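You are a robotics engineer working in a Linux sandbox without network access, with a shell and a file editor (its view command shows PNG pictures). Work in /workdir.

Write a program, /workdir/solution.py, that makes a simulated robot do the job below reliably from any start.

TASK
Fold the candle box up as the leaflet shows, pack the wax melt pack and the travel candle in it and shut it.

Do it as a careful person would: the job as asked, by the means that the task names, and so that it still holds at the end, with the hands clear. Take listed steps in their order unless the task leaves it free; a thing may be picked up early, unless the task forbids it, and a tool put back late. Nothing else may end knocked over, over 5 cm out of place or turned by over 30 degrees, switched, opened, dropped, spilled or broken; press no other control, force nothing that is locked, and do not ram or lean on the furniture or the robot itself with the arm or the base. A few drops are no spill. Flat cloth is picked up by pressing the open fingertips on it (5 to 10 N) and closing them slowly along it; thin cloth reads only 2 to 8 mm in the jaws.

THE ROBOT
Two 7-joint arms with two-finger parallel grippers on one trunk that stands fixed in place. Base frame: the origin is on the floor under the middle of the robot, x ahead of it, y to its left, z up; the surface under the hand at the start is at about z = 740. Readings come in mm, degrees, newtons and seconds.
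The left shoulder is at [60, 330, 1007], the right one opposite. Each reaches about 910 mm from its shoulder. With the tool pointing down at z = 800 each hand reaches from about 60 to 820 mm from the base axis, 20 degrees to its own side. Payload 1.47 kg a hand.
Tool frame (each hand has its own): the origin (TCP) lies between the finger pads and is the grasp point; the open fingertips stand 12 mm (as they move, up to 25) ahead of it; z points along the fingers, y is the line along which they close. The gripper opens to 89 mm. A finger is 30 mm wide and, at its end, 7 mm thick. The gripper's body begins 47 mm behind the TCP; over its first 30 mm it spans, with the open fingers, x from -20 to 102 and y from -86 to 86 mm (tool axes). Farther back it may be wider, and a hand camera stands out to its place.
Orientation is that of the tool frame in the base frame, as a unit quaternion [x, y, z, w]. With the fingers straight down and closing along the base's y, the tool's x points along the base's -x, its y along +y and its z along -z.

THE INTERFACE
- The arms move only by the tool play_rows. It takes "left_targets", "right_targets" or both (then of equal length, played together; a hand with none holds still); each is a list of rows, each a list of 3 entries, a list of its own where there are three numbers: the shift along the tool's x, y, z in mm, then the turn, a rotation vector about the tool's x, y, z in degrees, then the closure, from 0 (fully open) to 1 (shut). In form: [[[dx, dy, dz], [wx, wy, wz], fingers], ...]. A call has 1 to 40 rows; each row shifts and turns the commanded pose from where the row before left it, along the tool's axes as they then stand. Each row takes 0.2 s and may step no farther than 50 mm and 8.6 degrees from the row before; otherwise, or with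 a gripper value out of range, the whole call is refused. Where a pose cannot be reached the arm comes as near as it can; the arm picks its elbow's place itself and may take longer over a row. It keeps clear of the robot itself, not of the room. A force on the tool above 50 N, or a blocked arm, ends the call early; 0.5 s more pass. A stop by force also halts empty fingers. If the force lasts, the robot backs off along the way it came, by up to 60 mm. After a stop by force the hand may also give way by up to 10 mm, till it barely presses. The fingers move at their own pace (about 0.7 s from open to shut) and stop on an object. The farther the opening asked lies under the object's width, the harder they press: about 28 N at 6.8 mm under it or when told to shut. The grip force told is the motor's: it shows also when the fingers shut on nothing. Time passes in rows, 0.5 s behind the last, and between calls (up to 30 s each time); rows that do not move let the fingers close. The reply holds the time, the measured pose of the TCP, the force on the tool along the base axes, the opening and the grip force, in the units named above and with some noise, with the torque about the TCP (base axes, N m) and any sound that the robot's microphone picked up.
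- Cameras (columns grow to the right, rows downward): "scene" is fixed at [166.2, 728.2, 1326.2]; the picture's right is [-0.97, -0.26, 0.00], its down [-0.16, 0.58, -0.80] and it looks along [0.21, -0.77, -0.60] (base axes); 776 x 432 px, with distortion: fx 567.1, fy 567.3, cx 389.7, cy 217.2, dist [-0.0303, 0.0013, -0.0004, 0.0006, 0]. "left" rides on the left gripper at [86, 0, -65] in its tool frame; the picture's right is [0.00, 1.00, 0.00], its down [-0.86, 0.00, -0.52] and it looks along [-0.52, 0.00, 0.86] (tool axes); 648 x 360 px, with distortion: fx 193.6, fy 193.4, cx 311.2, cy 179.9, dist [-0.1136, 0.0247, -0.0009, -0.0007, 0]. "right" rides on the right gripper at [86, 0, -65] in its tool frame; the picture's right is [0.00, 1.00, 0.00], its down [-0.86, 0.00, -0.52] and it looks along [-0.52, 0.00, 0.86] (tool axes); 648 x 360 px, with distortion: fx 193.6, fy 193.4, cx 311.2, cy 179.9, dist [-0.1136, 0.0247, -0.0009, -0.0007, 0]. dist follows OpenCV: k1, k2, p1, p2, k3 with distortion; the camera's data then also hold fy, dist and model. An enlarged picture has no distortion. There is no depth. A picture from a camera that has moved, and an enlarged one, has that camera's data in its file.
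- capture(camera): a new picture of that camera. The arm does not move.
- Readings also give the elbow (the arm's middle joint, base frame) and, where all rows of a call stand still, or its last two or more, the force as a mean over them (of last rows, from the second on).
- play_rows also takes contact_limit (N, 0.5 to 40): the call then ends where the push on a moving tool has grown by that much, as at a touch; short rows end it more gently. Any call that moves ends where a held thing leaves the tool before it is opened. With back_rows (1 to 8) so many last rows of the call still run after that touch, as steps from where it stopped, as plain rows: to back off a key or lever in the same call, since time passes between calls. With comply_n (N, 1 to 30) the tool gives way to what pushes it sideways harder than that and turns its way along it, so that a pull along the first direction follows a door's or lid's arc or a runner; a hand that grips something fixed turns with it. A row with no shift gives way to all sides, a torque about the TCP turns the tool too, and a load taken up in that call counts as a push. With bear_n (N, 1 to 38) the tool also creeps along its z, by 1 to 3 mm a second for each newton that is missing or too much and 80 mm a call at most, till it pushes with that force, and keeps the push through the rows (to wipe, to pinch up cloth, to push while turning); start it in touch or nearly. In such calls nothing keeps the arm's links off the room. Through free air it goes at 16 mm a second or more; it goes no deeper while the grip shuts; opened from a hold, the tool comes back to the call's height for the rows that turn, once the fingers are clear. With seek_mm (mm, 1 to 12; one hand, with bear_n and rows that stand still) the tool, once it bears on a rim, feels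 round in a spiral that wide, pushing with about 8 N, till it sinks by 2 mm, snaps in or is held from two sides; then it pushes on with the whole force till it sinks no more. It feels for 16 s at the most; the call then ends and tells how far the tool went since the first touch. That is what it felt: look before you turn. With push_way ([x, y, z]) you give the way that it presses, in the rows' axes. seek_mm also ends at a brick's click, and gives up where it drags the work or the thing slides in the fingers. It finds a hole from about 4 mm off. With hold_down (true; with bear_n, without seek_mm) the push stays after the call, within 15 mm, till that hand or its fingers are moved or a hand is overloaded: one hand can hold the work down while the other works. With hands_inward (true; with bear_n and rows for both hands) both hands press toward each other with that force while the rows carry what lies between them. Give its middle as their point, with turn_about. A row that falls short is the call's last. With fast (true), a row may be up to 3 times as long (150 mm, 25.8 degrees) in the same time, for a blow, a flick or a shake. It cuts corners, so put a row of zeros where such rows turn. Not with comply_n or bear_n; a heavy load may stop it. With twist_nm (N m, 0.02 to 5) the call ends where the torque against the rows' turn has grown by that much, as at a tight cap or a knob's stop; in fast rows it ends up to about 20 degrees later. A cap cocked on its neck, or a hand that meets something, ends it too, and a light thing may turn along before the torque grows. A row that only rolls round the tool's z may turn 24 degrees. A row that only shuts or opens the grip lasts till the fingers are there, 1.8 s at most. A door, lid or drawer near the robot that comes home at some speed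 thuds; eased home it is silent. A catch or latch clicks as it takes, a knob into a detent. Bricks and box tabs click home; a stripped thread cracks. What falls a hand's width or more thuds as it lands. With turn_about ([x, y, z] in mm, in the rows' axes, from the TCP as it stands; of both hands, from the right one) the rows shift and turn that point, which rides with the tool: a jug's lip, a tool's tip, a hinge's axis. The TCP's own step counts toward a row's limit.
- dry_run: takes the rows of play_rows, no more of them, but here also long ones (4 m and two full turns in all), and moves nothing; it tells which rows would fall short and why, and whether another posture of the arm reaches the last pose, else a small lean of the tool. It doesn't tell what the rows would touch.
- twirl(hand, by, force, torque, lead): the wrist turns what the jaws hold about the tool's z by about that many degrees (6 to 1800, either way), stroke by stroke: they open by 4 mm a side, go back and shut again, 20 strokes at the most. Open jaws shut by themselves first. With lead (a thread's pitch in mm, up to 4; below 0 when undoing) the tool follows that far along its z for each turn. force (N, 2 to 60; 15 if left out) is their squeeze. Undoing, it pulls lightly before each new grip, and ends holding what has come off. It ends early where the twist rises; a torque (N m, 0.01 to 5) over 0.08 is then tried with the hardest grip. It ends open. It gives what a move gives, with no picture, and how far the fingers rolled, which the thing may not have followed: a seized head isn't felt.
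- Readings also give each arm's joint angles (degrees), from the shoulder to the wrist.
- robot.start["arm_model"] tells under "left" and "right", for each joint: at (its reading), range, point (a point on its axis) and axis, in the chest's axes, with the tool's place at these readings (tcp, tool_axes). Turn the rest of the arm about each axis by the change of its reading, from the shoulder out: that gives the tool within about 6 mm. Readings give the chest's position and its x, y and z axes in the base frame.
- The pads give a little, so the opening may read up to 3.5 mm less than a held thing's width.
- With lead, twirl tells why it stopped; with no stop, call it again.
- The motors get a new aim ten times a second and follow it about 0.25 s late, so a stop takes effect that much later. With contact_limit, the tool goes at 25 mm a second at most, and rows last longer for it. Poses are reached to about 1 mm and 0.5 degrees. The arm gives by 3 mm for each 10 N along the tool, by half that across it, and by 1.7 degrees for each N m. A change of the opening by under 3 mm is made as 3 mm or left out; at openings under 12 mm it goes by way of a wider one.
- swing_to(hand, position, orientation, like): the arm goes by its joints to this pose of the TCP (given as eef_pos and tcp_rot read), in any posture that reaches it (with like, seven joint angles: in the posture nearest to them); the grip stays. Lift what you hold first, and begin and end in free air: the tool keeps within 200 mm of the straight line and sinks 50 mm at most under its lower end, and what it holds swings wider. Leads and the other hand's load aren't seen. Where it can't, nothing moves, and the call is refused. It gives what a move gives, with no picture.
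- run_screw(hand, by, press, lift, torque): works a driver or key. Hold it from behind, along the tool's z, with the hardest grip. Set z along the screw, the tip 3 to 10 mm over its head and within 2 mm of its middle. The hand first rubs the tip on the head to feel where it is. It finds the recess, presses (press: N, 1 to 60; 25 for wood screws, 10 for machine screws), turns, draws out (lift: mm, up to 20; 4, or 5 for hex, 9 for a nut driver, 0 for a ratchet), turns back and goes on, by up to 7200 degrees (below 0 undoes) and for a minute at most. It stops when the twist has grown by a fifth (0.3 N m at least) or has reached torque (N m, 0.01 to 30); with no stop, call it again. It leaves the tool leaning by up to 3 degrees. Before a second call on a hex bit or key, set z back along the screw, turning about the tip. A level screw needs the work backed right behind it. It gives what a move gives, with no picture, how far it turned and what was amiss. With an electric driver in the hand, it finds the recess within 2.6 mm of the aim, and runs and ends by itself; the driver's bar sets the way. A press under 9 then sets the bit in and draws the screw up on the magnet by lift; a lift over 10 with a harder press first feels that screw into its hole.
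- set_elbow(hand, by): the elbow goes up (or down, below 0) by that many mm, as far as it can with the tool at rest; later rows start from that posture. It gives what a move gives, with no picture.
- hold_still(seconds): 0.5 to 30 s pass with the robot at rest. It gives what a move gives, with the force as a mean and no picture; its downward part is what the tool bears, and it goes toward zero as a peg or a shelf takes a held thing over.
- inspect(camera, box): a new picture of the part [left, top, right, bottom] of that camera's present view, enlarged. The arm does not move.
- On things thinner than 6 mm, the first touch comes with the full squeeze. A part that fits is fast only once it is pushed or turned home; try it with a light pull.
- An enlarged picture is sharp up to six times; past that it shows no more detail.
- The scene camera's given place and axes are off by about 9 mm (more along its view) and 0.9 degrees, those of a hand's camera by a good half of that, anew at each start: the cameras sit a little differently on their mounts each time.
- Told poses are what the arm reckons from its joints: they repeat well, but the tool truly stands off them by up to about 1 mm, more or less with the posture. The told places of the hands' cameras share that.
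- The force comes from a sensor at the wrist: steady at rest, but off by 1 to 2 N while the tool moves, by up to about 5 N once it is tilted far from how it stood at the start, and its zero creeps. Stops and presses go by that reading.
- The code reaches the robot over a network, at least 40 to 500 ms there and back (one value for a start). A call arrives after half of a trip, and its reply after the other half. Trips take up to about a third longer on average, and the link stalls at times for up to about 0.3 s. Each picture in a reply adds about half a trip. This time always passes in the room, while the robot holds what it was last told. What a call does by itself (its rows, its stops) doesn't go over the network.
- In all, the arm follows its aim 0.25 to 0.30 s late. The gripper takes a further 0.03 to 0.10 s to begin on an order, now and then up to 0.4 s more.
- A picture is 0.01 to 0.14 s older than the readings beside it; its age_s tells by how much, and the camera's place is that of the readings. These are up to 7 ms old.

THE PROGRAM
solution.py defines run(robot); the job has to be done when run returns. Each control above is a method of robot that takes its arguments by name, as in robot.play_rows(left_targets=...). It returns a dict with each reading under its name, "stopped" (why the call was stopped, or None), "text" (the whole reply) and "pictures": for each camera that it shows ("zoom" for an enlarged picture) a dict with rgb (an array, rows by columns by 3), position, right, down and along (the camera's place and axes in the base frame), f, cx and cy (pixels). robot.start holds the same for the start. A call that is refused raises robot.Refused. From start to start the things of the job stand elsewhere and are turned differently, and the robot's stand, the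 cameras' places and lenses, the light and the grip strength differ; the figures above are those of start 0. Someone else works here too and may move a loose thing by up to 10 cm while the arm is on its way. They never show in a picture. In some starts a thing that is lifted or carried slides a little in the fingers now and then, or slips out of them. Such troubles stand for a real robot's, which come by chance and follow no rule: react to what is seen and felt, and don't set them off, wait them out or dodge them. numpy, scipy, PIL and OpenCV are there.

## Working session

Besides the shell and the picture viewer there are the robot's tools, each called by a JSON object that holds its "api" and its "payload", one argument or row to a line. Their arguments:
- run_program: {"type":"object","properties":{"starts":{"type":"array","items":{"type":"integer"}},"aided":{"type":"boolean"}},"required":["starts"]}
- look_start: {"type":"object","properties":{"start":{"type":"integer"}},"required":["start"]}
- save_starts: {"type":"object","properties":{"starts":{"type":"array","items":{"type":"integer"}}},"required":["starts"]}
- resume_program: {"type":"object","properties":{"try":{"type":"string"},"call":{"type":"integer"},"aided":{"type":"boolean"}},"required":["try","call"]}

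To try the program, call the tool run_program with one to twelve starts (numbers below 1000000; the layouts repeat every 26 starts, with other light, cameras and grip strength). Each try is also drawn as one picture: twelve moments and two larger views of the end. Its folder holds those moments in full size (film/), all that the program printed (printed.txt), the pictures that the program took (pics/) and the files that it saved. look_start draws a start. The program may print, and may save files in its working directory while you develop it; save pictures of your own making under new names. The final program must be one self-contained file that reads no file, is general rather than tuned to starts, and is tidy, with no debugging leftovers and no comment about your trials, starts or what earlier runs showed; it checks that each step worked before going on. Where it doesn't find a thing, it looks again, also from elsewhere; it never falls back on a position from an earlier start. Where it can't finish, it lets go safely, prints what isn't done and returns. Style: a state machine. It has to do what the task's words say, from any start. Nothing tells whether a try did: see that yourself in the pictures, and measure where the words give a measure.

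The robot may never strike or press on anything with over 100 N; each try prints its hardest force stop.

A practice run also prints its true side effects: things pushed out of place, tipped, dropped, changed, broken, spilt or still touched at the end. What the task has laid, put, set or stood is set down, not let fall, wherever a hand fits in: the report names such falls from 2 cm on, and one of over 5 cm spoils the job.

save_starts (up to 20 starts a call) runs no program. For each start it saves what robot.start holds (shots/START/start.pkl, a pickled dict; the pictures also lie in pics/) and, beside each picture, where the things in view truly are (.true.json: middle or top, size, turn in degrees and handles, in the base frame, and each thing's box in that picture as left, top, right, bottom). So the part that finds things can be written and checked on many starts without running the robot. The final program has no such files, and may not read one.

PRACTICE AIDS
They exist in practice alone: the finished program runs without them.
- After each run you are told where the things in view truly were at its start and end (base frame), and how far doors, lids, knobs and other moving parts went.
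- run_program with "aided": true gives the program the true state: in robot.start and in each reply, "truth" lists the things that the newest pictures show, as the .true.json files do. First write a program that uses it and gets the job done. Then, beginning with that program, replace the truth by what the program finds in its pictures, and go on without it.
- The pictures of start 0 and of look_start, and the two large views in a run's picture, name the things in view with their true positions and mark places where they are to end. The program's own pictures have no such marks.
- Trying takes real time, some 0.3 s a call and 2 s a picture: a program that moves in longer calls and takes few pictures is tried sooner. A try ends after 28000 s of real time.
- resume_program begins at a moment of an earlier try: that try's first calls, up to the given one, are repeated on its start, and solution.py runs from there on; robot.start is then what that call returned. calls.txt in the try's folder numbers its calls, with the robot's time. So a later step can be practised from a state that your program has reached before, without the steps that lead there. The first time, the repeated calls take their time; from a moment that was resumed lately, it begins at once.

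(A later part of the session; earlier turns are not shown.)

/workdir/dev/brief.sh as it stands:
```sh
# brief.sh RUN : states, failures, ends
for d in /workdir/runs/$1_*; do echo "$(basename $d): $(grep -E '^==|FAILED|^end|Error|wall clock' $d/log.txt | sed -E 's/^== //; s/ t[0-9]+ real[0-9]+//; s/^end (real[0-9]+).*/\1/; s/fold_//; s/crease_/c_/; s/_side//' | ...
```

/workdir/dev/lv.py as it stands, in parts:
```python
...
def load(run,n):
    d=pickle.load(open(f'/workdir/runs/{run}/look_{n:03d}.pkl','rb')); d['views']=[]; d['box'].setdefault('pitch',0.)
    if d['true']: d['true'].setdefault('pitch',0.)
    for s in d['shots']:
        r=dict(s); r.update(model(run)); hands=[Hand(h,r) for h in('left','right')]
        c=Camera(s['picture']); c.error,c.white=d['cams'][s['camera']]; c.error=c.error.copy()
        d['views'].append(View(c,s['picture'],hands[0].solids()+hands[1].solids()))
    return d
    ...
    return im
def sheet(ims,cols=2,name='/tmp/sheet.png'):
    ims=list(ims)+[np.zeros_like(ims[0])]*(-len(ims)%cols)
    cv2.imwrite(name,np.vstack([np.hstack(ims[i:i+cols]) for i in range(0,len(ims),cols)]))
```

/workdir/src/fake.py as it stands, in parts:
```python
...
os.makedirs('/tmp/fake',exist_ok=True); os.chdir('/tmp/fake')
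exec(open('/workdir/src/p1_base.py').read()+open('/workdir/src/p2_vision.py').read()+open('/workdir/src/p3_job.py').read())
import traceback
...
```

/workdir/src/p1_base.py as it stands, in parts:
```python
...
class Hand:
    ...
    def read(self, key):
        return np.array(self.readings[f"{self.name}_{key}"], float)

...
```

{"api": "run_program", "payload": {
  "starts": [0,5,2,24],
  "aided": true
}}

```text
start 0: the program ran to its end; ended at 496 s after 265 calls; force stops 0; side effects: none; picture: runs/058_start0/film.png
truly, at the start (base frame, mm): candle box middle [325.0, 135.0, 741.0], turned -172.0 degrees; wax melt pack middle [508.0, -74.0, 752.0], turned -130.0 degrees; candle box inside top [325.0, 134.0, 743.0], turned -172.0 degrees; travel candle middle [535.0, 172.0, 754.0], turned -81.0 degrees; candle box left lid wing middle [426.0, -17.0, 741.0], turned to 0.0 degrees (shut 90.0, open 0.0); candle box left back ear middle [424.0, 65.0, 741.0], turned to 0.0 degrees (shut 90.0, open 0.0); candle box lid middle [347.0, -25.0, 741.0], turned to -0.0 degrees (shut 90.0, open 0.0); candle box lid flap middle [358.0, -99.0, 741.0], turned to 0.0 degrees (shut 90.0, open 0.0); box leaflet middle [688.0, 72.0, 873.0], turned -91.0 degrees; candle box back wall middle [337.0, 52.0, 741.0], turned to -0.0 degrees (shut 90.0, open 0.0); candle box left side middle [413.0, 148.0, 741.0], turned to -0.0 degrees (shut 90.0, open 0.0); candle box right lid wing middle [270.0, -39.0, 741.0], turned to 0.0 degrees (shut 90.0, open 0.0); candle box left front ear middle [401.0, 232.0, 741.0], turned to -0.0 degrees (shut 90.0, open 0.0); candle box right back ear middle [249.0, 41.0, 741.0], turned to 0.0 degrees (shut 90.0, open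 0.0); candle box wall top middle [310.0, 241.0, 741.0], turned to 0.0 degrees (shut 90.0, open 0.0); candle box inner wall middle [307.0, 263.0, 741.0], turned to 0.0 degrees (shut 90.0, open 0.0)
truly, at the end (base frame, mm): candle box middle [352.0, 103.0, 741.0], turned -180.0 degrees; wax melt pack middle [378.0, 99.0, 755.0], turned -180.0 degrees; candle box inside top [352.0, 101.0, 743.0], turned -180.0 degrees; travel candle middle [535.0, 172.0, 754.0], turned -81.0 degrees; box leaflet middle [688.0, 72.0, 873.0], turned -91.0 degrees; candle box left side middle [422.0, 103.0, 761.0], turned to 88.4 degrees (shut 90.0, open 0.0); candle box left front ear middle [398.0, 164.0, 762.0], turned to 89.5 degrees (shut 90.0, open 0.0); candle box lid flap middle [353.0, -69.0, 868.0], turned to 54.8 degrees (shut 90.0, open 0.0); candle box wall top middle [352.0, 164.0, 781.0], turned to 77.7 degrees (shut 90.0, open 0.0); candle box front wall middle [352.0, 167.0, 761.0], turned to 89.4 degrees (shut 90.0, open 0.0); candle box left lid wing middle [427.0, -24.0, 820.0], turned to 46.5 degrees (shut 90.0, open 0.0); candle box left back ear middle [400.0, 40.0, 761.0], turned to 84.3 degrees (shut 90.0, open 0.0); candle box back wall middle [353.0, 25.0, 755.0], turned to 44.9 degrees (shut 90.0, open 0.0); candle box lid middle [353.0, -30.0, 811.0], turned to 0.4 degrees (shut 90.0, open 0.0); candle box right lid wing middle [279.0, -25.0, 820.0], turned to 48.2 degrees (shut 90.0, open 0.0); candle box right side middle [283.0, 103.0, 761.0], turned to 88.9 degrees (shut 90.0, open 0.0)
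truly, parts that move: candle box left lid wing turns from 90 (shut) to 0 (open) degrees: 0 at the start, -0.6 to 95.2 on the way, 46.5 at the end; candle box left back ear turns from 90 (shut) to 0 (open) degrees: 0 at the start, 0 to 142.2 on the way, 84.3 at the end; candle box lid turns from 90 (shut) to 0 (open) degrees: -0 at the start, -0.1 to 9.6 on the way, 0.4 at the end; candle box lid flap turns from 90 (shut) to 0 (open) degrees: 0 at the start, 0 to 99.6 on the way, 54.8 at the end; candle box back wall turns from 90 (shut) to 0 (open) degrees: -0 at the start, -0.9 to 90.7 on the way, 44.9 at the end; candle box left side turns from 90 (shut) to 0 (open) degrees: -0 at the start, -0 to 126.3 on the way, 88.4 at the end; candle box right lid wing turns from 90 (shut) to 0 (open) degrees: 0 at the start, 0 to 95.8 on the way, 48.2 at the end; candle box left front ear turns from 90 (shut) to 0 (open) degrees: -0 at the start, -0 to 141.7 on the way, 89.5 at the end
pack_candle: the travel candle was not found.
pack_candle: the travel candle was not found.
Not done: pack candle and the steps after it.

start 5: the program ran to its end; ended at 385 s after 194 calls; force stops 1, the hardest at 74 N; side effects: class tee was pushed out of place; picture: runs/058_start5/film.png
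truly, at the start (base frame, mm): candle box middle [420.0, 140.0, 742.0], turned -152.0 degrees; wax melt pack middle [593.0, -189.0, 752.0], turned -172.0 degrees; candle box inside top [421.0, 138.0, 744.0], turned -152.0 degrees; travel candle middle [591.0, 170.0, 754.0], turned -70.0 degrees; candle box right lid wing middle [429.0, -43.0, 742.0], turned to 0.0 degrees (shut 90.0, open 0.0); towel middle [419.0, -311.0, 759.0], its own corners [[326.0, -314.0, 741.0], [409.0, -355.0, 741.0], [543.0, -332.0, 741.0], [490.0, -306.0, 772.0]], 20% lying open; candle box lid flap middle [532.0, -68.0, 742.0], turned to -0.0 degrees (shut 90.0, open 0.0); candle box front wall middle [380.0, 213.0, 743.0], turned to 0.2 degrees (shut 90.0, open 0.0); candle box wall top middle [369.0, 233.0, 743.0], turned to 0.0 degrees (shut 90.0, open 0.0); candle box inner wall middle [358.0, 253.0, 743.0], turned to 0.0 degrees (shut 90.0, open 0.0); candle box left front ear middle [457.0, 256.0, 743.0], turned to -0.0 degrees (shut 90.0, open 0.0); candle box left side middle [498.0, 182.0, 742.0], turned to -0.0 degrees (shut 90.0, open 0.0); candle box lid middle [497.0, -3.0, 742.0], turned to 0.2 degrees (shut 90.0, open 0.0); yellow t-shirt middle [390.0, 386.0, 768.0], its own corners (two of the hem, then the upper outer ends) [[327.0, 404.0, 742.0], [356.0, 317.0, 742.0], [386.0, 291.0, 741.0], [346.0, 468.0, 741.0]], the middle of its top edge [490.0, 365.0, 742.0], 20% lying open; candle box right front ear middle [302.0, 172.0, 743.0], turned to -0.0 degrees (shut 90.0, open 0.0); candle box right back ear middle [382.0, 25.0, 742.0], turned to 0.3 degrees (shut 90.0, open 0.0)
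truly, at the end (base frame, mm): candle box middle [385.0, 101.0, 742.0], turned -170.0 degrees; wax melt pack middle [593.0, -189.0, 752.0], turned -172.0 degrees; candle box inside top [385.0, 99.0, 743.0], turned -170.0 degrees; travel candle middle [591.0, 170.0, 754.0], turned -70.0 degrees; candle box inner wall middle [369.0, 195.0, 782.0], turned to 63.5 degrees (shut 90.0, open 0.0); candle box wall top middle [368.0, 201.0, 761.0], turned to 25.4 degrees (shut 90.0, open 0.0); candle box right front ear middle [322.0, 154.0, 768.0], turned to 83.0 degrees (shut 90.0, open 0.0); candle box front wall middle [371.0, 181.0, 750.0], turned to 25.3 degrees (shut 90.0, open 0.0); candle box left front ear middle [426.0, 179.0, 767.0], turned to 66.3 degrees (shut 90.0, open 0.0); yellow t-shirt middle [405.0, 293.0, 760.0], its own corners (two of the hem, then the upper outer ends) [[350.0, 379.0, 742.0], [323.0, 285.0, 741.0], [418.0, 200.0, 808.0], [397.0, 428.0, 741.0]], the middle of its top edge [519.0, 259.0, 748.0], 29% lying open; candle box left back ear middle [449.0, 47.0, 767.0], turned to 82.4 degrees (shut 90.0, open 0.0); candle box right back ear middle [342.0, 23.0, 767.0], turned to 66.6 degrees (shut 90.0, open 0.0); candle box right side middle [311.0, 88.0, 760.0], turned to 70.6 degrees (shut 90.0, open 0.0); candle box back wall middle [399.0, 18.0, 742.0], turned to 0.0 degrees (shut 90.0, open 0.0); candle box lid middle [413.0, -59.0, 742.0], turned to 0.2 degrees (shut 90.0, open 0.0); candle box left side middle [459.0, 114.0, 761.0], turned to 73.0 degrees (shut 90.0, open 0.0)
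truly, parts that move: candle box right lid wing turns from 90 (shut) to 0 (open) degrees: 0 at the start, 0 to 2.7 on the way, 1.3 at the end; candle box lid flap turns from 90 (shut) to 0 (open) degrees: -0 at the start, -0 to 0.1 on the way, 0.1 at the end; candle box front wall turns from 90 (shut) to 0 (open) degrees: 0.2 at the start, -2.8 to 91.6 on the way, 25.3 at the end; candle box wall top turns from 90 (shut) to 0 (open) degrees: 0 at the start, -0.5 to 53.7 on the way, 25.4 at the end; candle box inner wall turns from 90 (shut) to 0 (open) degrees: 0 at the start, 0 to 121.9 on the way, 63.5 at the end; candle box left front ear turns from 90 (shut) to 0 (open) degrees: -0 at the start, -0.4 to 141.9 on the way, 66.3 at the end; candle box left side turns from 90 (shut) to 0 (open) degrees: -0 at the start, -0 to 129.4 on the way, 73 at the end; candle box lid turns from 90 (shut) to 0 (open) degrees: 0.2 at the start, -0.1 to 10.4 on the way, 0.2 at the end
fold_front_wall: the arm did not reach its posture.
fold_front_wall: a pose was out of reach.
Not done: fold front wall and the steps after it.

start 2: the program ran to its end; ended at 374 s after 195 calls; force stops 0; side effects: class tee was pushed out of place; picture: runs/058_start2/film.png
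truly, at the start (base frame, mm): candle box middle [404.0, 38.0, 742.0], turned 15.0 degrees; wax melt pack middle [552.0, -231.0, 752.0], turned 91.0 degrees; candle box inside top [404.0, 40.0, 743.0], turned 15.0 degrees; travel candle middle [553.0, 74.0, 754.0], turned -53.0 degrees; candle box right lid wing middle [437.0, 218.0, 743.0], turned to -0.0 degrees (shut 90.0, open 0.0); candle box right back ear middle [468.0, 141.0, 742.0], turned to -0.0 degrees (shut 90.0, open 0.0); candle box lid middle [362.0, 195.0, 743.0], turned to 0.2 degrees (shut 90.0, open 0.0); candle box back wall middle [382.0, 119.0, 742.0], turned to 0.4 degrees (shut 90.0, open 0.0); yellow t-shirt middle [390.0, 336.0, 768.0], its own corners (two of the hem, then the upper outer ends) [[327.0, 354.0, 742.0], [356.0, 267.0, 741.0], [386.0, 240.0, 741.0], [346.0, 418.0, 741.0]], the middle of its top edge [490.0, 315.0, 742.0], 21% lying open; candle box right side middle [490.0, 61.0, 742.0], turned to -0.0 degrees (shut 90.0, open 0.0); candle box lid flap middle [343.0, 266.0, 744.0], turned to -0.0 degrees (shut 90.0, open 0.0); candle box left front ear middle [341.0, -67.0, 742.0], turned to 0.1 degrees (shut 90.0, open 0.0); candle box inner wall middle [438.0, -87.0, 742.0], turned to 0.0 degrees (shut 90.0, open 0.0); candle box wall top middle [432.0, -65.0, 742.0], turned to 0.0 degrees (shut 90.0, open 0.0); candle box front wall middle [426.0, -43.0, 742.0], turned to 0.1 degrees (shut 90.0, open 0.0); candle box left lid wing middle [285.0, 177.0, 743.0], turned to -0.0 degrees (shut 90.0, open 0.0)
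truly, at the end (base frame, mm): candle box middle [410.0, -89.0, 752.0], turned 9.0 degrees; wax melt pack middle [552.0, -231.0, 752.0], turned 91.0 degrees; candle box inside top [410.0, -88.0, 754.0], turned 9.0 degrees; travel candle middle [553.0, 74.0, 754.0], turned -53.0 degrees; candle box wall top middle [420.0, -155.0, 781.0], turned to 78.2 degrees (shut 90.0, open 0.0); candle box left side middle [342.0, -103.0, 771.0], turned to 88.9 degrees (shut 90.0, open 0.0); candle box inner wall middle [419.0, -148.0, 763.0], turned to 100.5 degrees (shut 90.0, open 0.0); candle box front wall middle [420.0, -155.0, 761.0], turned to 89.4 degrees (shut 90.0, open 0.0); candle box left back ear middle [354.0, -37.0, 782.0], turned to 82.2 degrees (shut 90.0, open 0.0); candle box right side middle [479.0, -82.0, 771.0], turned to 88.4 degrees (shut 90.0, open 0.0); candle box right back ear middle [448.0, -23.0, 782.0], turned to 82.3 degrees (shut 90.0, open 0.0); candle box lid flap middle [374.0, 141.0, 788.0], turned to -0.1 degrees (shut 90.0, open 0.0); candle box back wall middle [397.0, -8.0, 766.0], turned to 2.1 degrees (shut 90.0, open 0.0); yellow t-shirt middle [409.0, 209.0, 759.0], its own corners (two of the hem, then the upper outer ends) [[347.0, 292.0, 742.0], [314.0, 220.0, 742.0], [417.0, 112.0, 773.0], [421.0, 361.0, 741.0]], the middle of its top edge [492.0, 141.0, 741.0], 31% lying open; candle box lid middle [385.0, 69.0, 778.0], turned to -3.4 degrees (shut 90.0, open 0.0); candle box right lid wing middle [463.0, 84.0, 778.0], turned to -0.2 degrees (shut 90.0, open 0.0)
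truly, parts that move: candle box right lid wing turns from 90 (shut) to 0 (open) degrees: -0 at the start, -0.2 to 1.5 on the way, -0.2 at the end; candle box right back ear turns from 90 (shut) to 0 (open) degrees: -0 at the start, -1.2 to 141.9 on the way, 82.3 at the end; candle box lid turns from 90 (shut) to 0 (open) degrees: 0.2 at the start, -11.7 to 8 on the way, -3.4 at the end; candle box back wall turns from 90 (shut) to 0 (open) degrees: 0.4 at the start, -7.8 to 9.3 on the way, 2.1 at the end; candle box right side turns from 90 (shut) to 0 (open) degrees: -0 at the start, -0 to 129.1 on the way, 88.4 at the end; candle box lid flap turns from 90 (shut) to 0 (open) degrees: -0 at the start, -0.1 to 2.6 on the way, -0.1 at the end; candle box left front ear turns from 90 (shut) to 0 (open) degrees: 0.1 at the start, 0 to 142.5 on the way, 89.5 at the end; candle box inner wall turns from 90 (shut) to 0 (open) degrees: 0 at the start, 0 to 121.6 on the way, 100.5 at the end
crease_lid: the left hand's fingers are 0.0 mm apart, not 2.6.
crease_lid: the arm did not reach its posture.
Not done: crease lid and the steps after it.

start 24: the program ran to its end; ended at 488 s after 266 calls; force stops 0; side effects: none; picture: runs/058_start24/film.png
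truly, at the start (base frame, mm): candle box middle [554.0, 69.0, 741.0], turned 148.0 degrees; wax melt pack middle [642.0, -103.0, 752.0], turned -30.0 degrees; candle box inside top [553.0, 68.0, 743.0], turned 148.0 degrees; travel candle middle [676.0, 212.0, 754.0], turned -79.0 degrees; candle box left lid wing middle [534.0, -112.0, 741.0], turned to 0.0 degrees (shut 90.0, open 0.0); towel middle [519.0, -261.0, 759.0], its own corners [[426.0, -264.0, 741.0], [509.0, -305.0, 741.0], [643.0, -282.0, 741.0], [590.0, -256.0, 772.0]], 20% lying open; candle box left back ear middle [585.0, -48.0, 741.0], turned to 0.0 degrees (shut 90.0, open 0.0); candle box lid middle [468.0, -68.0, 741.0], turned to -0.0 degrees (shut 90.0, open 0.0); yellow t-shirt middle [490.0, 436.0, 768.0], its own corners (two of the hem, then the upper outer ends) [[427.0, 454.0, 742.0], [456.0, 367.0, 742.0], [486.0, 340.0, 741.0], [446.0, 518.0, 741.0]], the middle of its top edge [590.0, 415.0, 742.0], 20% lying open; candle box lid flap middle [429.0, -131.0, 741.0], turned to 0.0 degrees (shut 90.0, open 0.0); candle box right front ear middle [524.0, 188.0, 741.0], turned to -0.0 degrees (shut 90.0, open 0.0); candle box back wall middle [510.0, -2.0, 741.0], turned to -0.0 degrees (shut 90.0, open 0.0); candle box left side middle [629.0, 23.0, 741.0], turned to -0.0 degrees (shut 90.0, open 0.0); candle box right lid wing middle [400.0, -29.0, 741.0], turned to 0.0 degrees (shut 90.0, open 0.0); candle box right side middle [479.0, 116.0, 741.0], turned to 0.0 degrees (shut 90.0, open 0.0); candle box inner wall middle [623.0, 179.0, 741.0], turned to 0.0 degrees (shut 90.0, open 0.0)
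truly, at the end (base frame, mm): candle box middle [476.0, 104.0, 741.0], turned -180.0 degrees; wax melt pack middle [501.0, 97.0, 755.0], turned 0.0 degrees; candle box inside top [476.0, 102.0, 743.0], turned -180.0 degrees; travel candle middle [676.0, 212.0, 754.0], turned -79.0 degrees; candle box lid flap middle [476.0, -65.0, 871.0], turned to 54.2 degrees (shut 90.0, open 0.0); candle box left side middle [546.0, 104.0, 761.0], turned to 88.5 degrees (shut 90.0, open 0.0); candle box wall top middle [476.0, 165.0, 781.0], turned to 79.0 degrees (shut 90.0, open 0.0); box leaflet middle [845.0, 47.0, 873.0], turned -90.0 degrees; candle box front wall middle [476.0, 168.0, 761.0], turned to 89.3 degrees (shut 90.0, open 0.0); candle box inner wall middle [476.0, 161.0, 763.0], turned to 99.8 degrees (shut 90.0, open 0.0); folded yellow t-shirt middle [770.0, 428.0, 771.0], turned -89.0 degrees; candle box left back ear middle [524.0, 41.0, 761.0], turned to 84.6 degrees (shut 90.0, open 0.0); candle box left lid wing middle [551.0, -22.0, 822.0], turned to 46.9 degrees (shut 90.0, open 0.0); candle box lid middle [476.0, -28.0, 813.0], turned to 0.6 degrees (shut 90.0, open 0.0); folded yellow t-shirt middle [780.0, 432.0, 750.0], turned -91.0 degrees; candle box right lid wing middle [402.0, -22.0, 822.0], turned to 48.0 degrees (shut 90.0, open 0.0)
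truly, parts that move: candle box left lid wing turns from 90 (shut) to 0 (open) degrees: 0 at the start, -0.1 to 95.3 on the way, 46.9 at the end; candle box left back ear turns from 90 (shut) to 0 (open) degrees: 0 at the start, 0 to 141.6 on the way, 84.6 at the end; candle box lid turns from 90 (shut) to 0 (open) degrees: -0 at the start, -1.4 to 10.3 on the way, 0.6 at the end; candle box lid flap turns from 90 (shut) to 0 (open) degrees: 0 at the start, -0.2 to 98.6 on the way, 54.2 at the end; candle box right front ear turns from 90 (shut) to 0 (open) degrees: -0 at the start, -0 to 143.5 on the way, 89.5 at the end; candle box back wall turns from 90 (shut) to 0 (open) degrees: -0 at the start, -0.6 to 90.7 on the way, 46.3 at the end; candle box left side turns from 90 (shut) to 0 (open) degrees: -0 at the start, -0 to 129.6 on the way, 88.5 at the end; candle box right lid wing turns from 90 (shut) to 0 (open) degrees: 0 at the start, -0.1 to 95.6 on the way, 48 at the end
pack_candle: the travel candle was not found.
pack_candle: the travel candle was not found.
Not done: pack candle and the steps after it.
```

```bash
cd /workdir; sh dev/brief.sh 058; grep -n -E "seek|FAILED|REFUSED" runs/058_start*/log.txt | cut -c1-260
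```

```text
058_start0: wall clock 09:15:33 survey #0 c_near #8 near #29 c_far #46 far #66 front_ears #83 back_ears #103 front_wall #123 check_front_wall #161 c_lid #167 pack_wax #200 pack_candle #222 FAILED the travel candle was not found pack_candle #245 FAILED the travel candle was not found real1216 
058_start2: wall clock 09:15:33 survey #0 c_near #8 near #30 c_far #48 far #69 front_ears #86 back_ears #108 front_wall #128 check_front_wall #166 c_lid #172 FAILED the left hand's fingers are 0.0 mm apart, not 2.6 c_lid #188 FAILED the arm did not reach its posture real2096 
058_start24: wall clock 09:15:34 survey #0 c_near #8 near #32 c_far #49 far #69 front_ears #86 back_ears #108 front_wall #128 check_front_wall #164 c_lid #169 pack_wax #202 pack_candle #223 FAILED the travel candle was not found pack_candle #246 FAILED the travel candle was not found real1190 
058_start5: wall clock 09:15:34 survey #0 c_near #8 near #28 c_far #46 far #66 front_ears #83 back_ears #104 front_wall #124 FAILED the arm did not reach its posture check_front_wall #155 front_wall #160 FAILED a pose was out of reach check_front_wall #189 real3193 
runs/058_start0/log.txt:194: seek wax melt pack [4.5 -2 -0.5]
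runs/058_start0/log.txt:196: seek wax melt pack [0.8 1 -0.5]
runs/058_start0/log.txt:198: seek wax melt pack [3 -0.5 -0.5]
runs/058_start0/log.txt:215: seek travel candle [0.5 0 81 ]
runs/058_start0/log.txt:217: seek travel candle [0.8 0 81 ]
runs/058_start0/log.txt:221:FAILED the travel candle was not found
runs/058_start0/log.txt:231: seek travel candle [-0.2 0 81 ]
runs/058_start0/log.txt:233: seek travel candle [-0.2 0 81 ]
runs/058_start0/log.txt:237:FAILED the travel candle was not found
runs/058_start2/log.txt:145:#156 swing_to REFUSED swing_to was refused: it found no way there; nothing moved
runs/058_start2/log.txt:172:FAILED the left hand's fingers are 0.0 mm apart, not 2.6
runs/058_start2/log.txt:182:FAILED the arm did not reach its posture
runs/058_start24/log.txt:195: seek wax melt pack [-0.5 0.5 -0.2]
runs/058_start24/log.txt:197: seek wax melt pack [0.2 1.2 -0.2]
runs/058_start24/log.txt:199: seek wax melt pack [-0.5 0 -0.2]
runs/058_start24/log.txt:215: seek travel candle [-0.2 1.5 79 ]
runs/058_start24/log.txt:218: seek travel candle [-0.5 0.8 79 ]
runs/058_start24/log.txt:222:FAILED the travel candle was not found
runs/058_start24/log.txt:232: seek travel candle [-0.2 1.5 79 ]
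runs/058_start24/log.txt:234: seek travel candle [-0.2 1.5 79 ]
runs/058_start24/log.txt:238:FAILED the travel candle was not found
runs/058_start5/log.txt:139:FAILED the arm did not reach its posture
runs/058_start5/log.txt:172:FAILED a pose was out of reach
```

View /workdir/runs/058_start5/film.png

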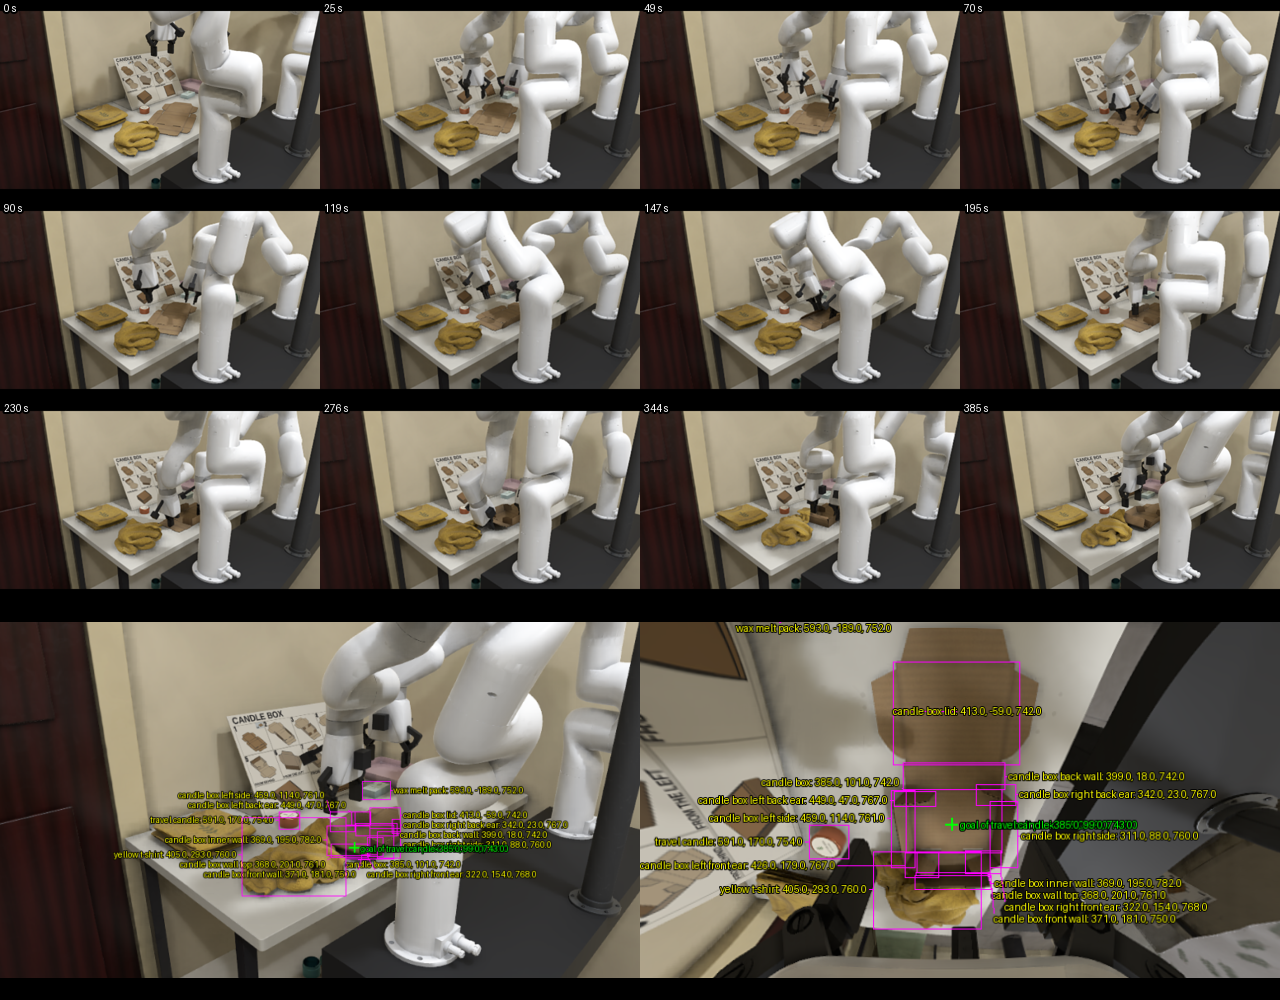

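View /workdir/runs/058_start2/film.png

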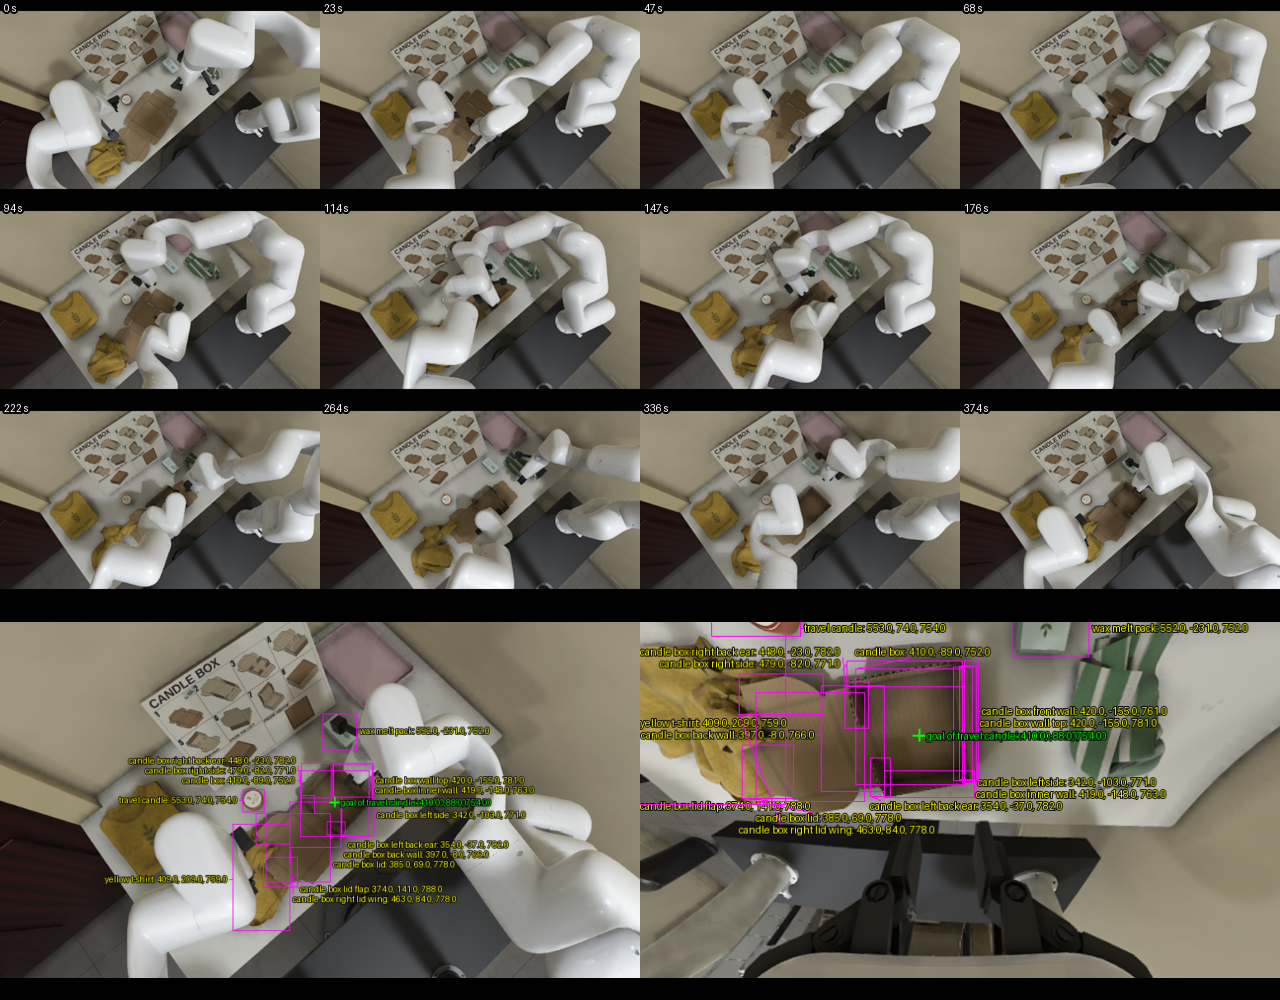

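```bash
cd /workdir; python - <<'E'
import pickle,glob,numpy as np
for n in (5,2):
    last=None
    for f in sorted(glob.glob(f'runs/058_start{n}/look_*.pkl')):
        d=pickle.load(open(f,'rb')); t=None
        for s in d['shots']:
            for x in s.get('truth') or []:
                if x['name']=='yellow t-shirt': t=x
        b=d['true']
        if t and (last is None or np.abs(np.array(t['centre'])-last).max()>3): print(n,f[-7:-4],d['state'],d['call'],t['centre'],b and [round(b[k]) for k in('x','y','yaw')],t.get('corners')); last=np.array(t['centre'])
E
sed -n 118,175p runs/058_start5/log.txt | cut -c1-230
```

```text
5 001 survey 4 [390.0, 386.0, 768.0] [420, 140, -152] [[299.0, 464.0, 753.0], [376.0, 277.0, 750.0], [506.0, 338.0, 747.0], [394.0, 486.0, 778.0]]
5 018 fold_back_ears 113 [395.0, 367.0, 765.0] [385, 63, -176] [[294.0, 380.0, 759.0], [412.0, 211.0, 747.0], [515.0, 331.0, 745.0], [343.0, 486.0, 757.0]]
5 021 check_front_wall 160 [407.0, 284.0, 761.0] [394, 91, -169] [[293.0, 284.0, 760.0], [429.0, 137.0, 808.0], [524.0, 204.0, 751.0], [391.0, 447.0, 756.0]]
5 024 fold_front_wall 182 [406.0, 289.0, 758.0] [395, 92, -169] [[308.0, 363.0, 757.0], [390.0, 196.0, 743.0], [523.0, 200.0, 756.0], [421.0, 436.0, 744.0]]
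5 025 check_front_wall 194 [405.0, 293.0, 760.0] [385, 101, -170] [[306.0, 363.0, 754.0], [338.0, 222.0, 748.0], [517.0, 196.0, 756.0], [421.0, 437.0, 743.0]]
2 001 survey 4 [390.0, 336.0, 768.0] [404, 38, 15] [[299.0, 414.0, 753.0], [374.0, 226.0, 751.0], [506.0, 288.0, 747.0], [395.0, 436.0, 777.0]]
 loc19 0.85 [-0.3 1.6 -0.2] 
#129 t267 L1236 K rq[30 14 25 144 30 11 112] box[0 -2 2 0 1] 
#130 t268 L1237 K w2.8 rq[30 14 24 143 30 11 112] RS=90 
 loc20 0.86 [-0.6 3.1 -0.1] 
#133 t270 L1245 K w2.8 RS=69 box[6 -4 35 0 21] 
#134 t271 L1247 F w2.8 box[6 -5 35 0 21] 
#135 t273 L1248 F w2.8 box[6 -5 35 0 21] 
#136 t276 L1249 FK F[-0.9 3.1 0 ]@[20 -145 6] K[0 -2.1 -1 ]@[69 9 10] w2.8 rq[30 14 24 143 31 11 111] RS=90 IW=7 WT=8 FW=13 box[1 -2 2 0 1] 
#137 t276 L1251 K F[-0.1 3.2 0.6]@[20 -144 6] K[-4 -3.5 -13.1]@[69 8 8] w3.1 rq[31 14 23 143 30 11 112] FW=15 box[1 -2 0 0 0] 
#138 t281 L1253 F F[-1.6 1.9 -0.1]@[-33 -74 62] K[-1.6 -1.9 -10.1]@[67 7 8] w3.1 IW=5 WT=6 LFE=89 FW=88 RFE=89 box[-1 -2 0 -1 0] 
#139 t286 L1254 F F[-2.3 3.7 -5.1]@[-34 -37 49] K[-0.7 -1.6 -8.7]@[67 7 8] w3.1 IW=48 WT=36 LFE=98 FW=92 RFE=108 box[-2 -2 0 -1 0] 
#140 t290 L1259 F F[-3.7 4 -21 ]@[-37 -27 29] K[-0.4 -1.5 -8.7]@[67 7 8] w3.1 IW=94 LFE=94 WT=26 LS=79 RFE=105 box[-2 -2 0 -1 0] 
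#141 t293 L1262 F F[-3 -9.1 -13 ]@[-36 -39 20] K[1.6 2.4 -6.1]@[66 5 8] w3.1 LFE=89 IW=107 WT=37 FW=88 LS=83 RFE=89 box[-3 -6 1 0 0] 
#142 t295 L1264 F F[-0.8 -7 -11 ]@[-37 -41 13] K[1.4 2.1 -6.5]@[66 5 8] w3.1 IW=112 WT=47 LS=85 box[-3 -6 0 0 0] 
#143 t298 L1265 Fbear F[-3.4 -10.3 -2.1]@[-33 -56 7] K[2.1 8.9 -4 ]@[67 1 8] w3.7 IW=122 WT=53 FW=91 LS=87 box[-1 -13 0 3 0] 
#144 t299 L1266 Fbear F[-3.4 -8.9 -6.6]@[-33 -56 6] K[3.2 9.8 -1.9]@[67 1 8] w3.7 box[-1 -13 1 3 0] 
#145 t302 L1266 Fbear F[-12.1 -3.6 -33.4]@[-36 -55 3] K[3.4 8.9 -1.8]@[67 1 8] w3.7 IW=120 box[-1 -13 0 3 0] 
#146 t304 L1266 Fbear F[3 -3.7 -32 ]@[-36 -55 3] K[2.2 7.6 -3.8]@[67 1 8] w3.7 box[-1 -13 0 3 0] 
#147 t306 L1266 Fbear F[-0.2 -4.6 -29.6]@[-35 -55 3] K[2.4 8 -4 ]@[67 1 8] w3.7 box[-1 -13 0 3 0] 
#148 t309 L1267 K F[-1 -3.4 -31.6]@[-35 -55 3] box[-1 -13 0 2 0] 
#149 t312 L1271 Kswing F[-2.6 0 -2.8]@[-33 -45 5] K[-4.5 3.8 0.6]@[61 31 34] IW=106 FW=88 WT=43 LS=85 RS=85 RBE=58 box[-8 -16 0 7 0] stopped (left hand): the force on the tool passed its limit at 74 N (the readings are from after 
FAILED the arm did not reach its posture
#150 t313 L968 F F[-0.2 -0.8 -2.8]@[-33 -45 4] RBE=66 box[-8 -17 0 7 0] 
#151 t315 L969 F RBE=64 IW=72 RS=78 LFE=83 LS=77 WT=30 FW=55 RFE=83 box[-9 -20 1 8 0] 
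#152 t316 L970 F RBE=66 box[-10 -20 0 7 0] 
#153 t318 L968 K RS=75 box[-10 -20 1 7 0] 
#154 t319 L969 K box[-10 -20 1 7 0] 
#155 t321 L970 K box[-10 -20 1 7 0] 
== check_front_wall #155 t321 real2047
#156 t324 L1285 Kswing box[-10 -20 1 7 0] 
#157 t325 L1285 K box[-10 -20 1 7 0] 
#158 t327 L1285 F box[-10 -20 1 7 0] 
 loc21 0.88 [-0.3 1.7 -0.2] front 53/54 inner 69/72
== fold_front_wall #160 t327 real2060
#161 t330 L1234 F box[0 -2 1 0 0] 
#162 t332 L1234 K box[0 -2 1 0 0] 
 loc22 0.84 [0.1 1 -0 ] 
#165 t334 L1236 K 
#166 t336 L1237 K w2.8 RS=90 RFE=87 
 loc23 0.84 [0.1 1.2 0.3] 
#169 t337 L1251 K K[-4.6 -2.8 -16.1]@[68 11 10] w2.8 
#170 t339 L1257 F K[-3.4 -1.7 -14.6]@[68 10 9] w2.8 box[-1 -2 0 0 0] 
#171 t344 L1258 F F[-0.3 1.7 -3.9]@[-34 -33 40] K[-2.5 -1.7 -14.9]@[68 10 9] w3.1 IW=87 LFE=87 WT=34 LS=85 FW=75 RFE=108 box[-1 -2 0 0 0] 
#172 t347 L1259 F K[-3 -1.6 -14.5]@[68 10 9] w2.8 LFE=82 IW=72 LS=77 FW=54 WT=30 RFE=87 box[-1 -2 0 0 0] 
#173 t351 L1262 F K[-1.8 -0.7 -12.4]@[68 10 9] w2.8 FW=37 RFE=85 box[-1 -2 0 0 0] 
#174 t353 L1264 F K[-2.1 -1.1 -13.3]@[68 10 8] w2.8 FW=31 IW=83 box[-1 -2 0 0 0] 
#175 t355 L1265 Fbear F[-1.9 -5.2 -5.3]@[-33 -78 6] K[-0.1 0.9 -10.3]@[67 9 8] w3.1 LFE=47 FW=14 IW=66 WT=26 RFE=83 LS=74 box[-1 -3 0 1 0] 
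#176 t358 L1266 Fbear F[-8.9 1.7 -30 ]@[-34 -78 5] K[0.1 0.9 -11.1]@[67 9 8] w3.1 FW=10 box[-1 -3 0 0 0] 
#177 t360 L1266 Fbear F[0.6 -5.1 -31.6]@[-34 -79 5] K[0.7 1.6 -9.5]@[67 9 8] w3.1 box[-1 -3 0 1 0] 
#178 t363 L1267 K F[0.3 -4.5 -31.5]@[-34 -79 5] RS=75 box[-1 -3 1 1 0] 
#179 t366 L1271 Kswing F[-0.4 -3.6 -33 ]@[-34 -44 5] RS=71 box[-1 32 1 1 0] 
#180 t367 L1271 K F[-0.3 -3.6 -32.9]@[-34 -44 5] box[-1 32 1 1 0] 
#183 t369 L1272 K F[-0.4 -3.3 -32.8]@[-34 -44 5] box[-1 32 1 0 0] right hand out of reach, approached as far as the arm can: row 2 (row 2: the arm would meet the other arm; short by 14.0 mm and 0.
 loc24 0.39
FAILED a pose was out of reach
#184 t370 L968 F F[-0.5 -3.4 -32.9]@[-34 -44 5] box[-1 32 1 0 0] 
#185 t372 L969 F LFE=58 IW=64 FW=25 LS=73 box[7 21 1 0 0] 
#186 t373 L970 F LFE=66 box[7 21 1 0 0] 
```

```bash
cd /workdir; sed -n 1,75p runs/058_start2/log.txt | cut -c1-200
```

```text
wall clock 09:15:33
== survey #0 t0 real0
#1 t5 L1022 Kswing 
#2 t10 L1022 F 
#5 t13 L1022 K 
#6 t16 L1022 F 
calib True [0.2 1 0.1] 
[0.8 2.9 -10.2 0.3 0.1 -0.3] [-1.5 -0.8 -0.7 0.7 0.2 -0.1]
== crease_near_side #8 t16 real30
#9 t20 L1067 K 
#10 t23 L1067 Fswing 
#11 t25 L1067 F 
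 loc3 0.96 [-0.2 1.3 -0.2] near -1/-0
#14 t27 L1069 F 
#15 t28 L1069 Fbear F[-1.9 2.7 -8.3]@[88 45 4] 
#16 t31 L1069 Fbear F[-5 7.8 -24.6]@[87 45 4] 
 loc4 0.97 [-0.2 1.4 -0.1] 
#19 t33 L1090 K F[-4.5 7.2 -24.5]@[88 45 4] 
#20 t34 L1091 K F[-4.3 6.9 -24.2]@[88 45 4] 
#21 t35 L1091 K F[-4.2 6.9 -24 ]@[88 45 4] 
#22 t36 L1091 K F[-4 6.6 -23.9]@[88 45 4] K[-0.3 -0.4 -2.3]@[-82 45 3] 
#23 t38 L1092 K F[-4 6.5 -23.8]@[88 45 4] K[5.6 0.6 -0.3]@[-72 45 3] 
#24 t38 L1092 K F[-4.3 6.2 -24 ]@[88 45 4] K[7.1 0.3 -0.6]@[-72 45 4] w71.3 
#25 t41 L1093 K F[-4.2 6.3 -24.2]@[88 45 4] K[5.7 -0.5 -2.4]@[-39 45 105] w71.3 LS=34 RS=7 BW=9 LW=6 LID=2 FW=3 box[12 -1 39 0 34] 
#26 t44 L1094 wait F[-4.3 6.1 -24.1]@[88 45 4] K[5.8 -0.6 -2.2]@[-39 45 105] w71.3 box[12 -1 39 0 34] 
#27 t46 L1095 K F[-3.8 5.9 -23.5]@[88 45 4] LS=11 BW=2 LW=2 RS=1 box[1 0 13 0 11] 
 loc5 0.85 [-0.8 1 0.1] rise 11/11
#30 t47 L1076 F FW=1 box[3 -4 3 1 1] 
== fold_near_side #30 t47 real228
#31 t50 L1162 K box[3 -4 3 1 1] 
#32 t52 L1162 Fswing box[3 -4 3 1 1] 
#33 t53 L1162 F box[3 -4 3 1 1] 
 loc6 0.89 [-1 1.4 -0.2] near 11/11
#36 t55 L1164 K box[1 -1 2 1 1] 
#37 t56 L1164 Kbear K[-1.9 -2.1 -8.6]@[-32 10 3] BW=4 box[1 -2 0 1 0] 
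#38 t59 L1164 Kbear K[-8 -9.1 -31.7]@[-33 9 3] box[0 -2 0 0 0] 
 loc7 0.81 [-1.5 1.2 -0.1] 
#41 t61 L1165 F K[-6 -6.5 -28 ]@[-32 10 3] 
#42 t68 L1166 F F[-2.3 1.5 -4.1]@[42 1 30] K[-4.5 -5.6 -28.6]@[-34 9 3] LS=126 LBE=-4 box[-1 -3 0 0 0] 
#43 t77 L1167 wait F[-1.5 0.9 -3.5]@[42 1 30] K[-3.4 -4.7 -28.1]@[-34 8 3] box[-1 -3 0 0 0] 
#44 t80 L1168 F K[-4.4 -5.2 -30.5]@[-34 8 2] LS=74 LBE=-1 box[-1 -3 0 0 0] 
#45 t80 L1169 F K[-4.3 -5.2 -30.3]@[-34 8 2] box[-1 -3 0 0 0] 
#46 t82 L1170 KF box[1 -2 1 0 1] 
 loc8 0.89 [-0.4 0.9 0 ] near 78/74
== crease_far_side #48 t82 real380
#49 t84 L1113 K 
#50 t89 L1113 F 
#51 t94 L1113 K 
 loc9 0.82 [0.1 0.1 -0.1] 
#54 t96 L1115 K 
#55 t97 L1116 K w2.9 LS=79 
#56 t101 L1118 KF w3.2 BW=1 
 loc10 0.78 [0.8 0 -0.2] 
#59 t103 L1122 F w2.9 
#60 t104 L1122 Fbear F[-2.4 1.7 -7.9]@[-86 -24 4] w3.2 
#61 t107 L1122 Fbear F[-6.3 5.2 -21.8]@[-87 -24 3] K[1.6 -1.7 -0.2]@[71 11 18] w3.2 
 loc11 0.77 [1 -1.5 -0.2] 
#64 t112 L1127 K F[-6 5.3 -23.4]@[-87 -22 4] K[-0.3 -0.4 2.6]@[32 13 101] w3.2 RS=35 BW=4 LID=8 box[-16 2 44 0 37] 
#65 t114 L1128 wait F[-5.7 4.9 -22.5]@[-87 -22 3] K[-1.3 -0.8 1.8]@[32 13 100] w3.2 box[-16 2 43 0 37] 
#66 t116 L1130 K F[-5.1 4.7 -21.3]@[-87 -22 3] K[1.5 -1.7 -0.2]@[62 13 52] w3.2 RS=14 FW=3 LID=2 box[-4 3 18 0 15] 
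#67 t117 L1131 F w2.9 BW=2 FW=1 box[-3 2 18 -1 14] 
#68 t118 L1132 F w2.9 box[-3 2 18 -1 14] 
#69 t121 L1133 K LS=74 box[-2 2 1 -1 0] 
== fold_far_side #69 t121 real698
#70 t122 L1162 F RW=2 box[-2 2 1 -1 0] 
#71 t123 L1162 K box[-2 2 1 -1 0] 
 loc12 0.77 [1.3 -1 0 ] far 14/14
#74 t125 L1164 K 
#75 t126 L1164 Kbear K[-0.9 -2.2 -7.3]@[31 14 3] 
#76 t129 L1164 Kbear K[-5.9 -10.7 -31.6]@[30 13 3] box[-2 -2 0 -1 0] 
 loc13 0.73 [1 -0.7 0.1] 
#79 t131 L1165 F K[-5.3 -9.5 -31.3]@[31 15 3] box[-2 1 0 0 0] 
#80 t138 L1166 F F[2 1.8 -4.1]@[-43 5 30] K[-4.7 -8.3 -30.6]@[31 14 2] RS=128 box[-2 0 0 0 0] 
#81 t147 L1167 wait F[1.8 1.7 -3.1]@[-43 4 30] K[-4.2 -7.5 -30 ]@[31 13 2] RS=129 box[-2 0 0 0 0] 
#82 t150 L1168 F K[-3.8 -7.1 -30.1]@[31 13 3] RS=76 box[-2 0 0 0 0] 
```

```bash
cd /workdir; cat > dev/top.py <<'E'
"top.py RUN_startS looks... : plan views round the shirt/box of given looks"
import sys,pickle,cv2,numpy as np
exec(open('/workdir/src/p1_base.py').read()+open('/workdir/src/p2_vision.py').read())
tiles=[]
for a in sys.argv[1:]:
    run,k=a.split(':'); d=pickle.load(open(f'/workdir/runs/{run}/look_{int(k):03d}.pkl','rb'))
    for s in d['shots']:
        im=np.array(s['picture']['rgb']).astype(np.uint8).copy(); im=np.clip(im*(200/np.percentile(im,90)),0,255).astype(np.uint8)
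        cv2.putText(im,f"{a} {d['state']} {s['camera']}",(5,14),0,.45,(255,0,0),1); tiles.append(im)
while len(tiles)%2: tiles.append(0*tiles[0])
cv2.imwrite('/tmp/sheet.png',np.vstack([np.hstack(tiles[i:i+2]) for i in range(0,len(tiles),2)])[...,::-1])
E
python dev/top.py 058_start2:1 058_start2:8 058_start2:10 058_start2:15
```

```text
(no output)
```

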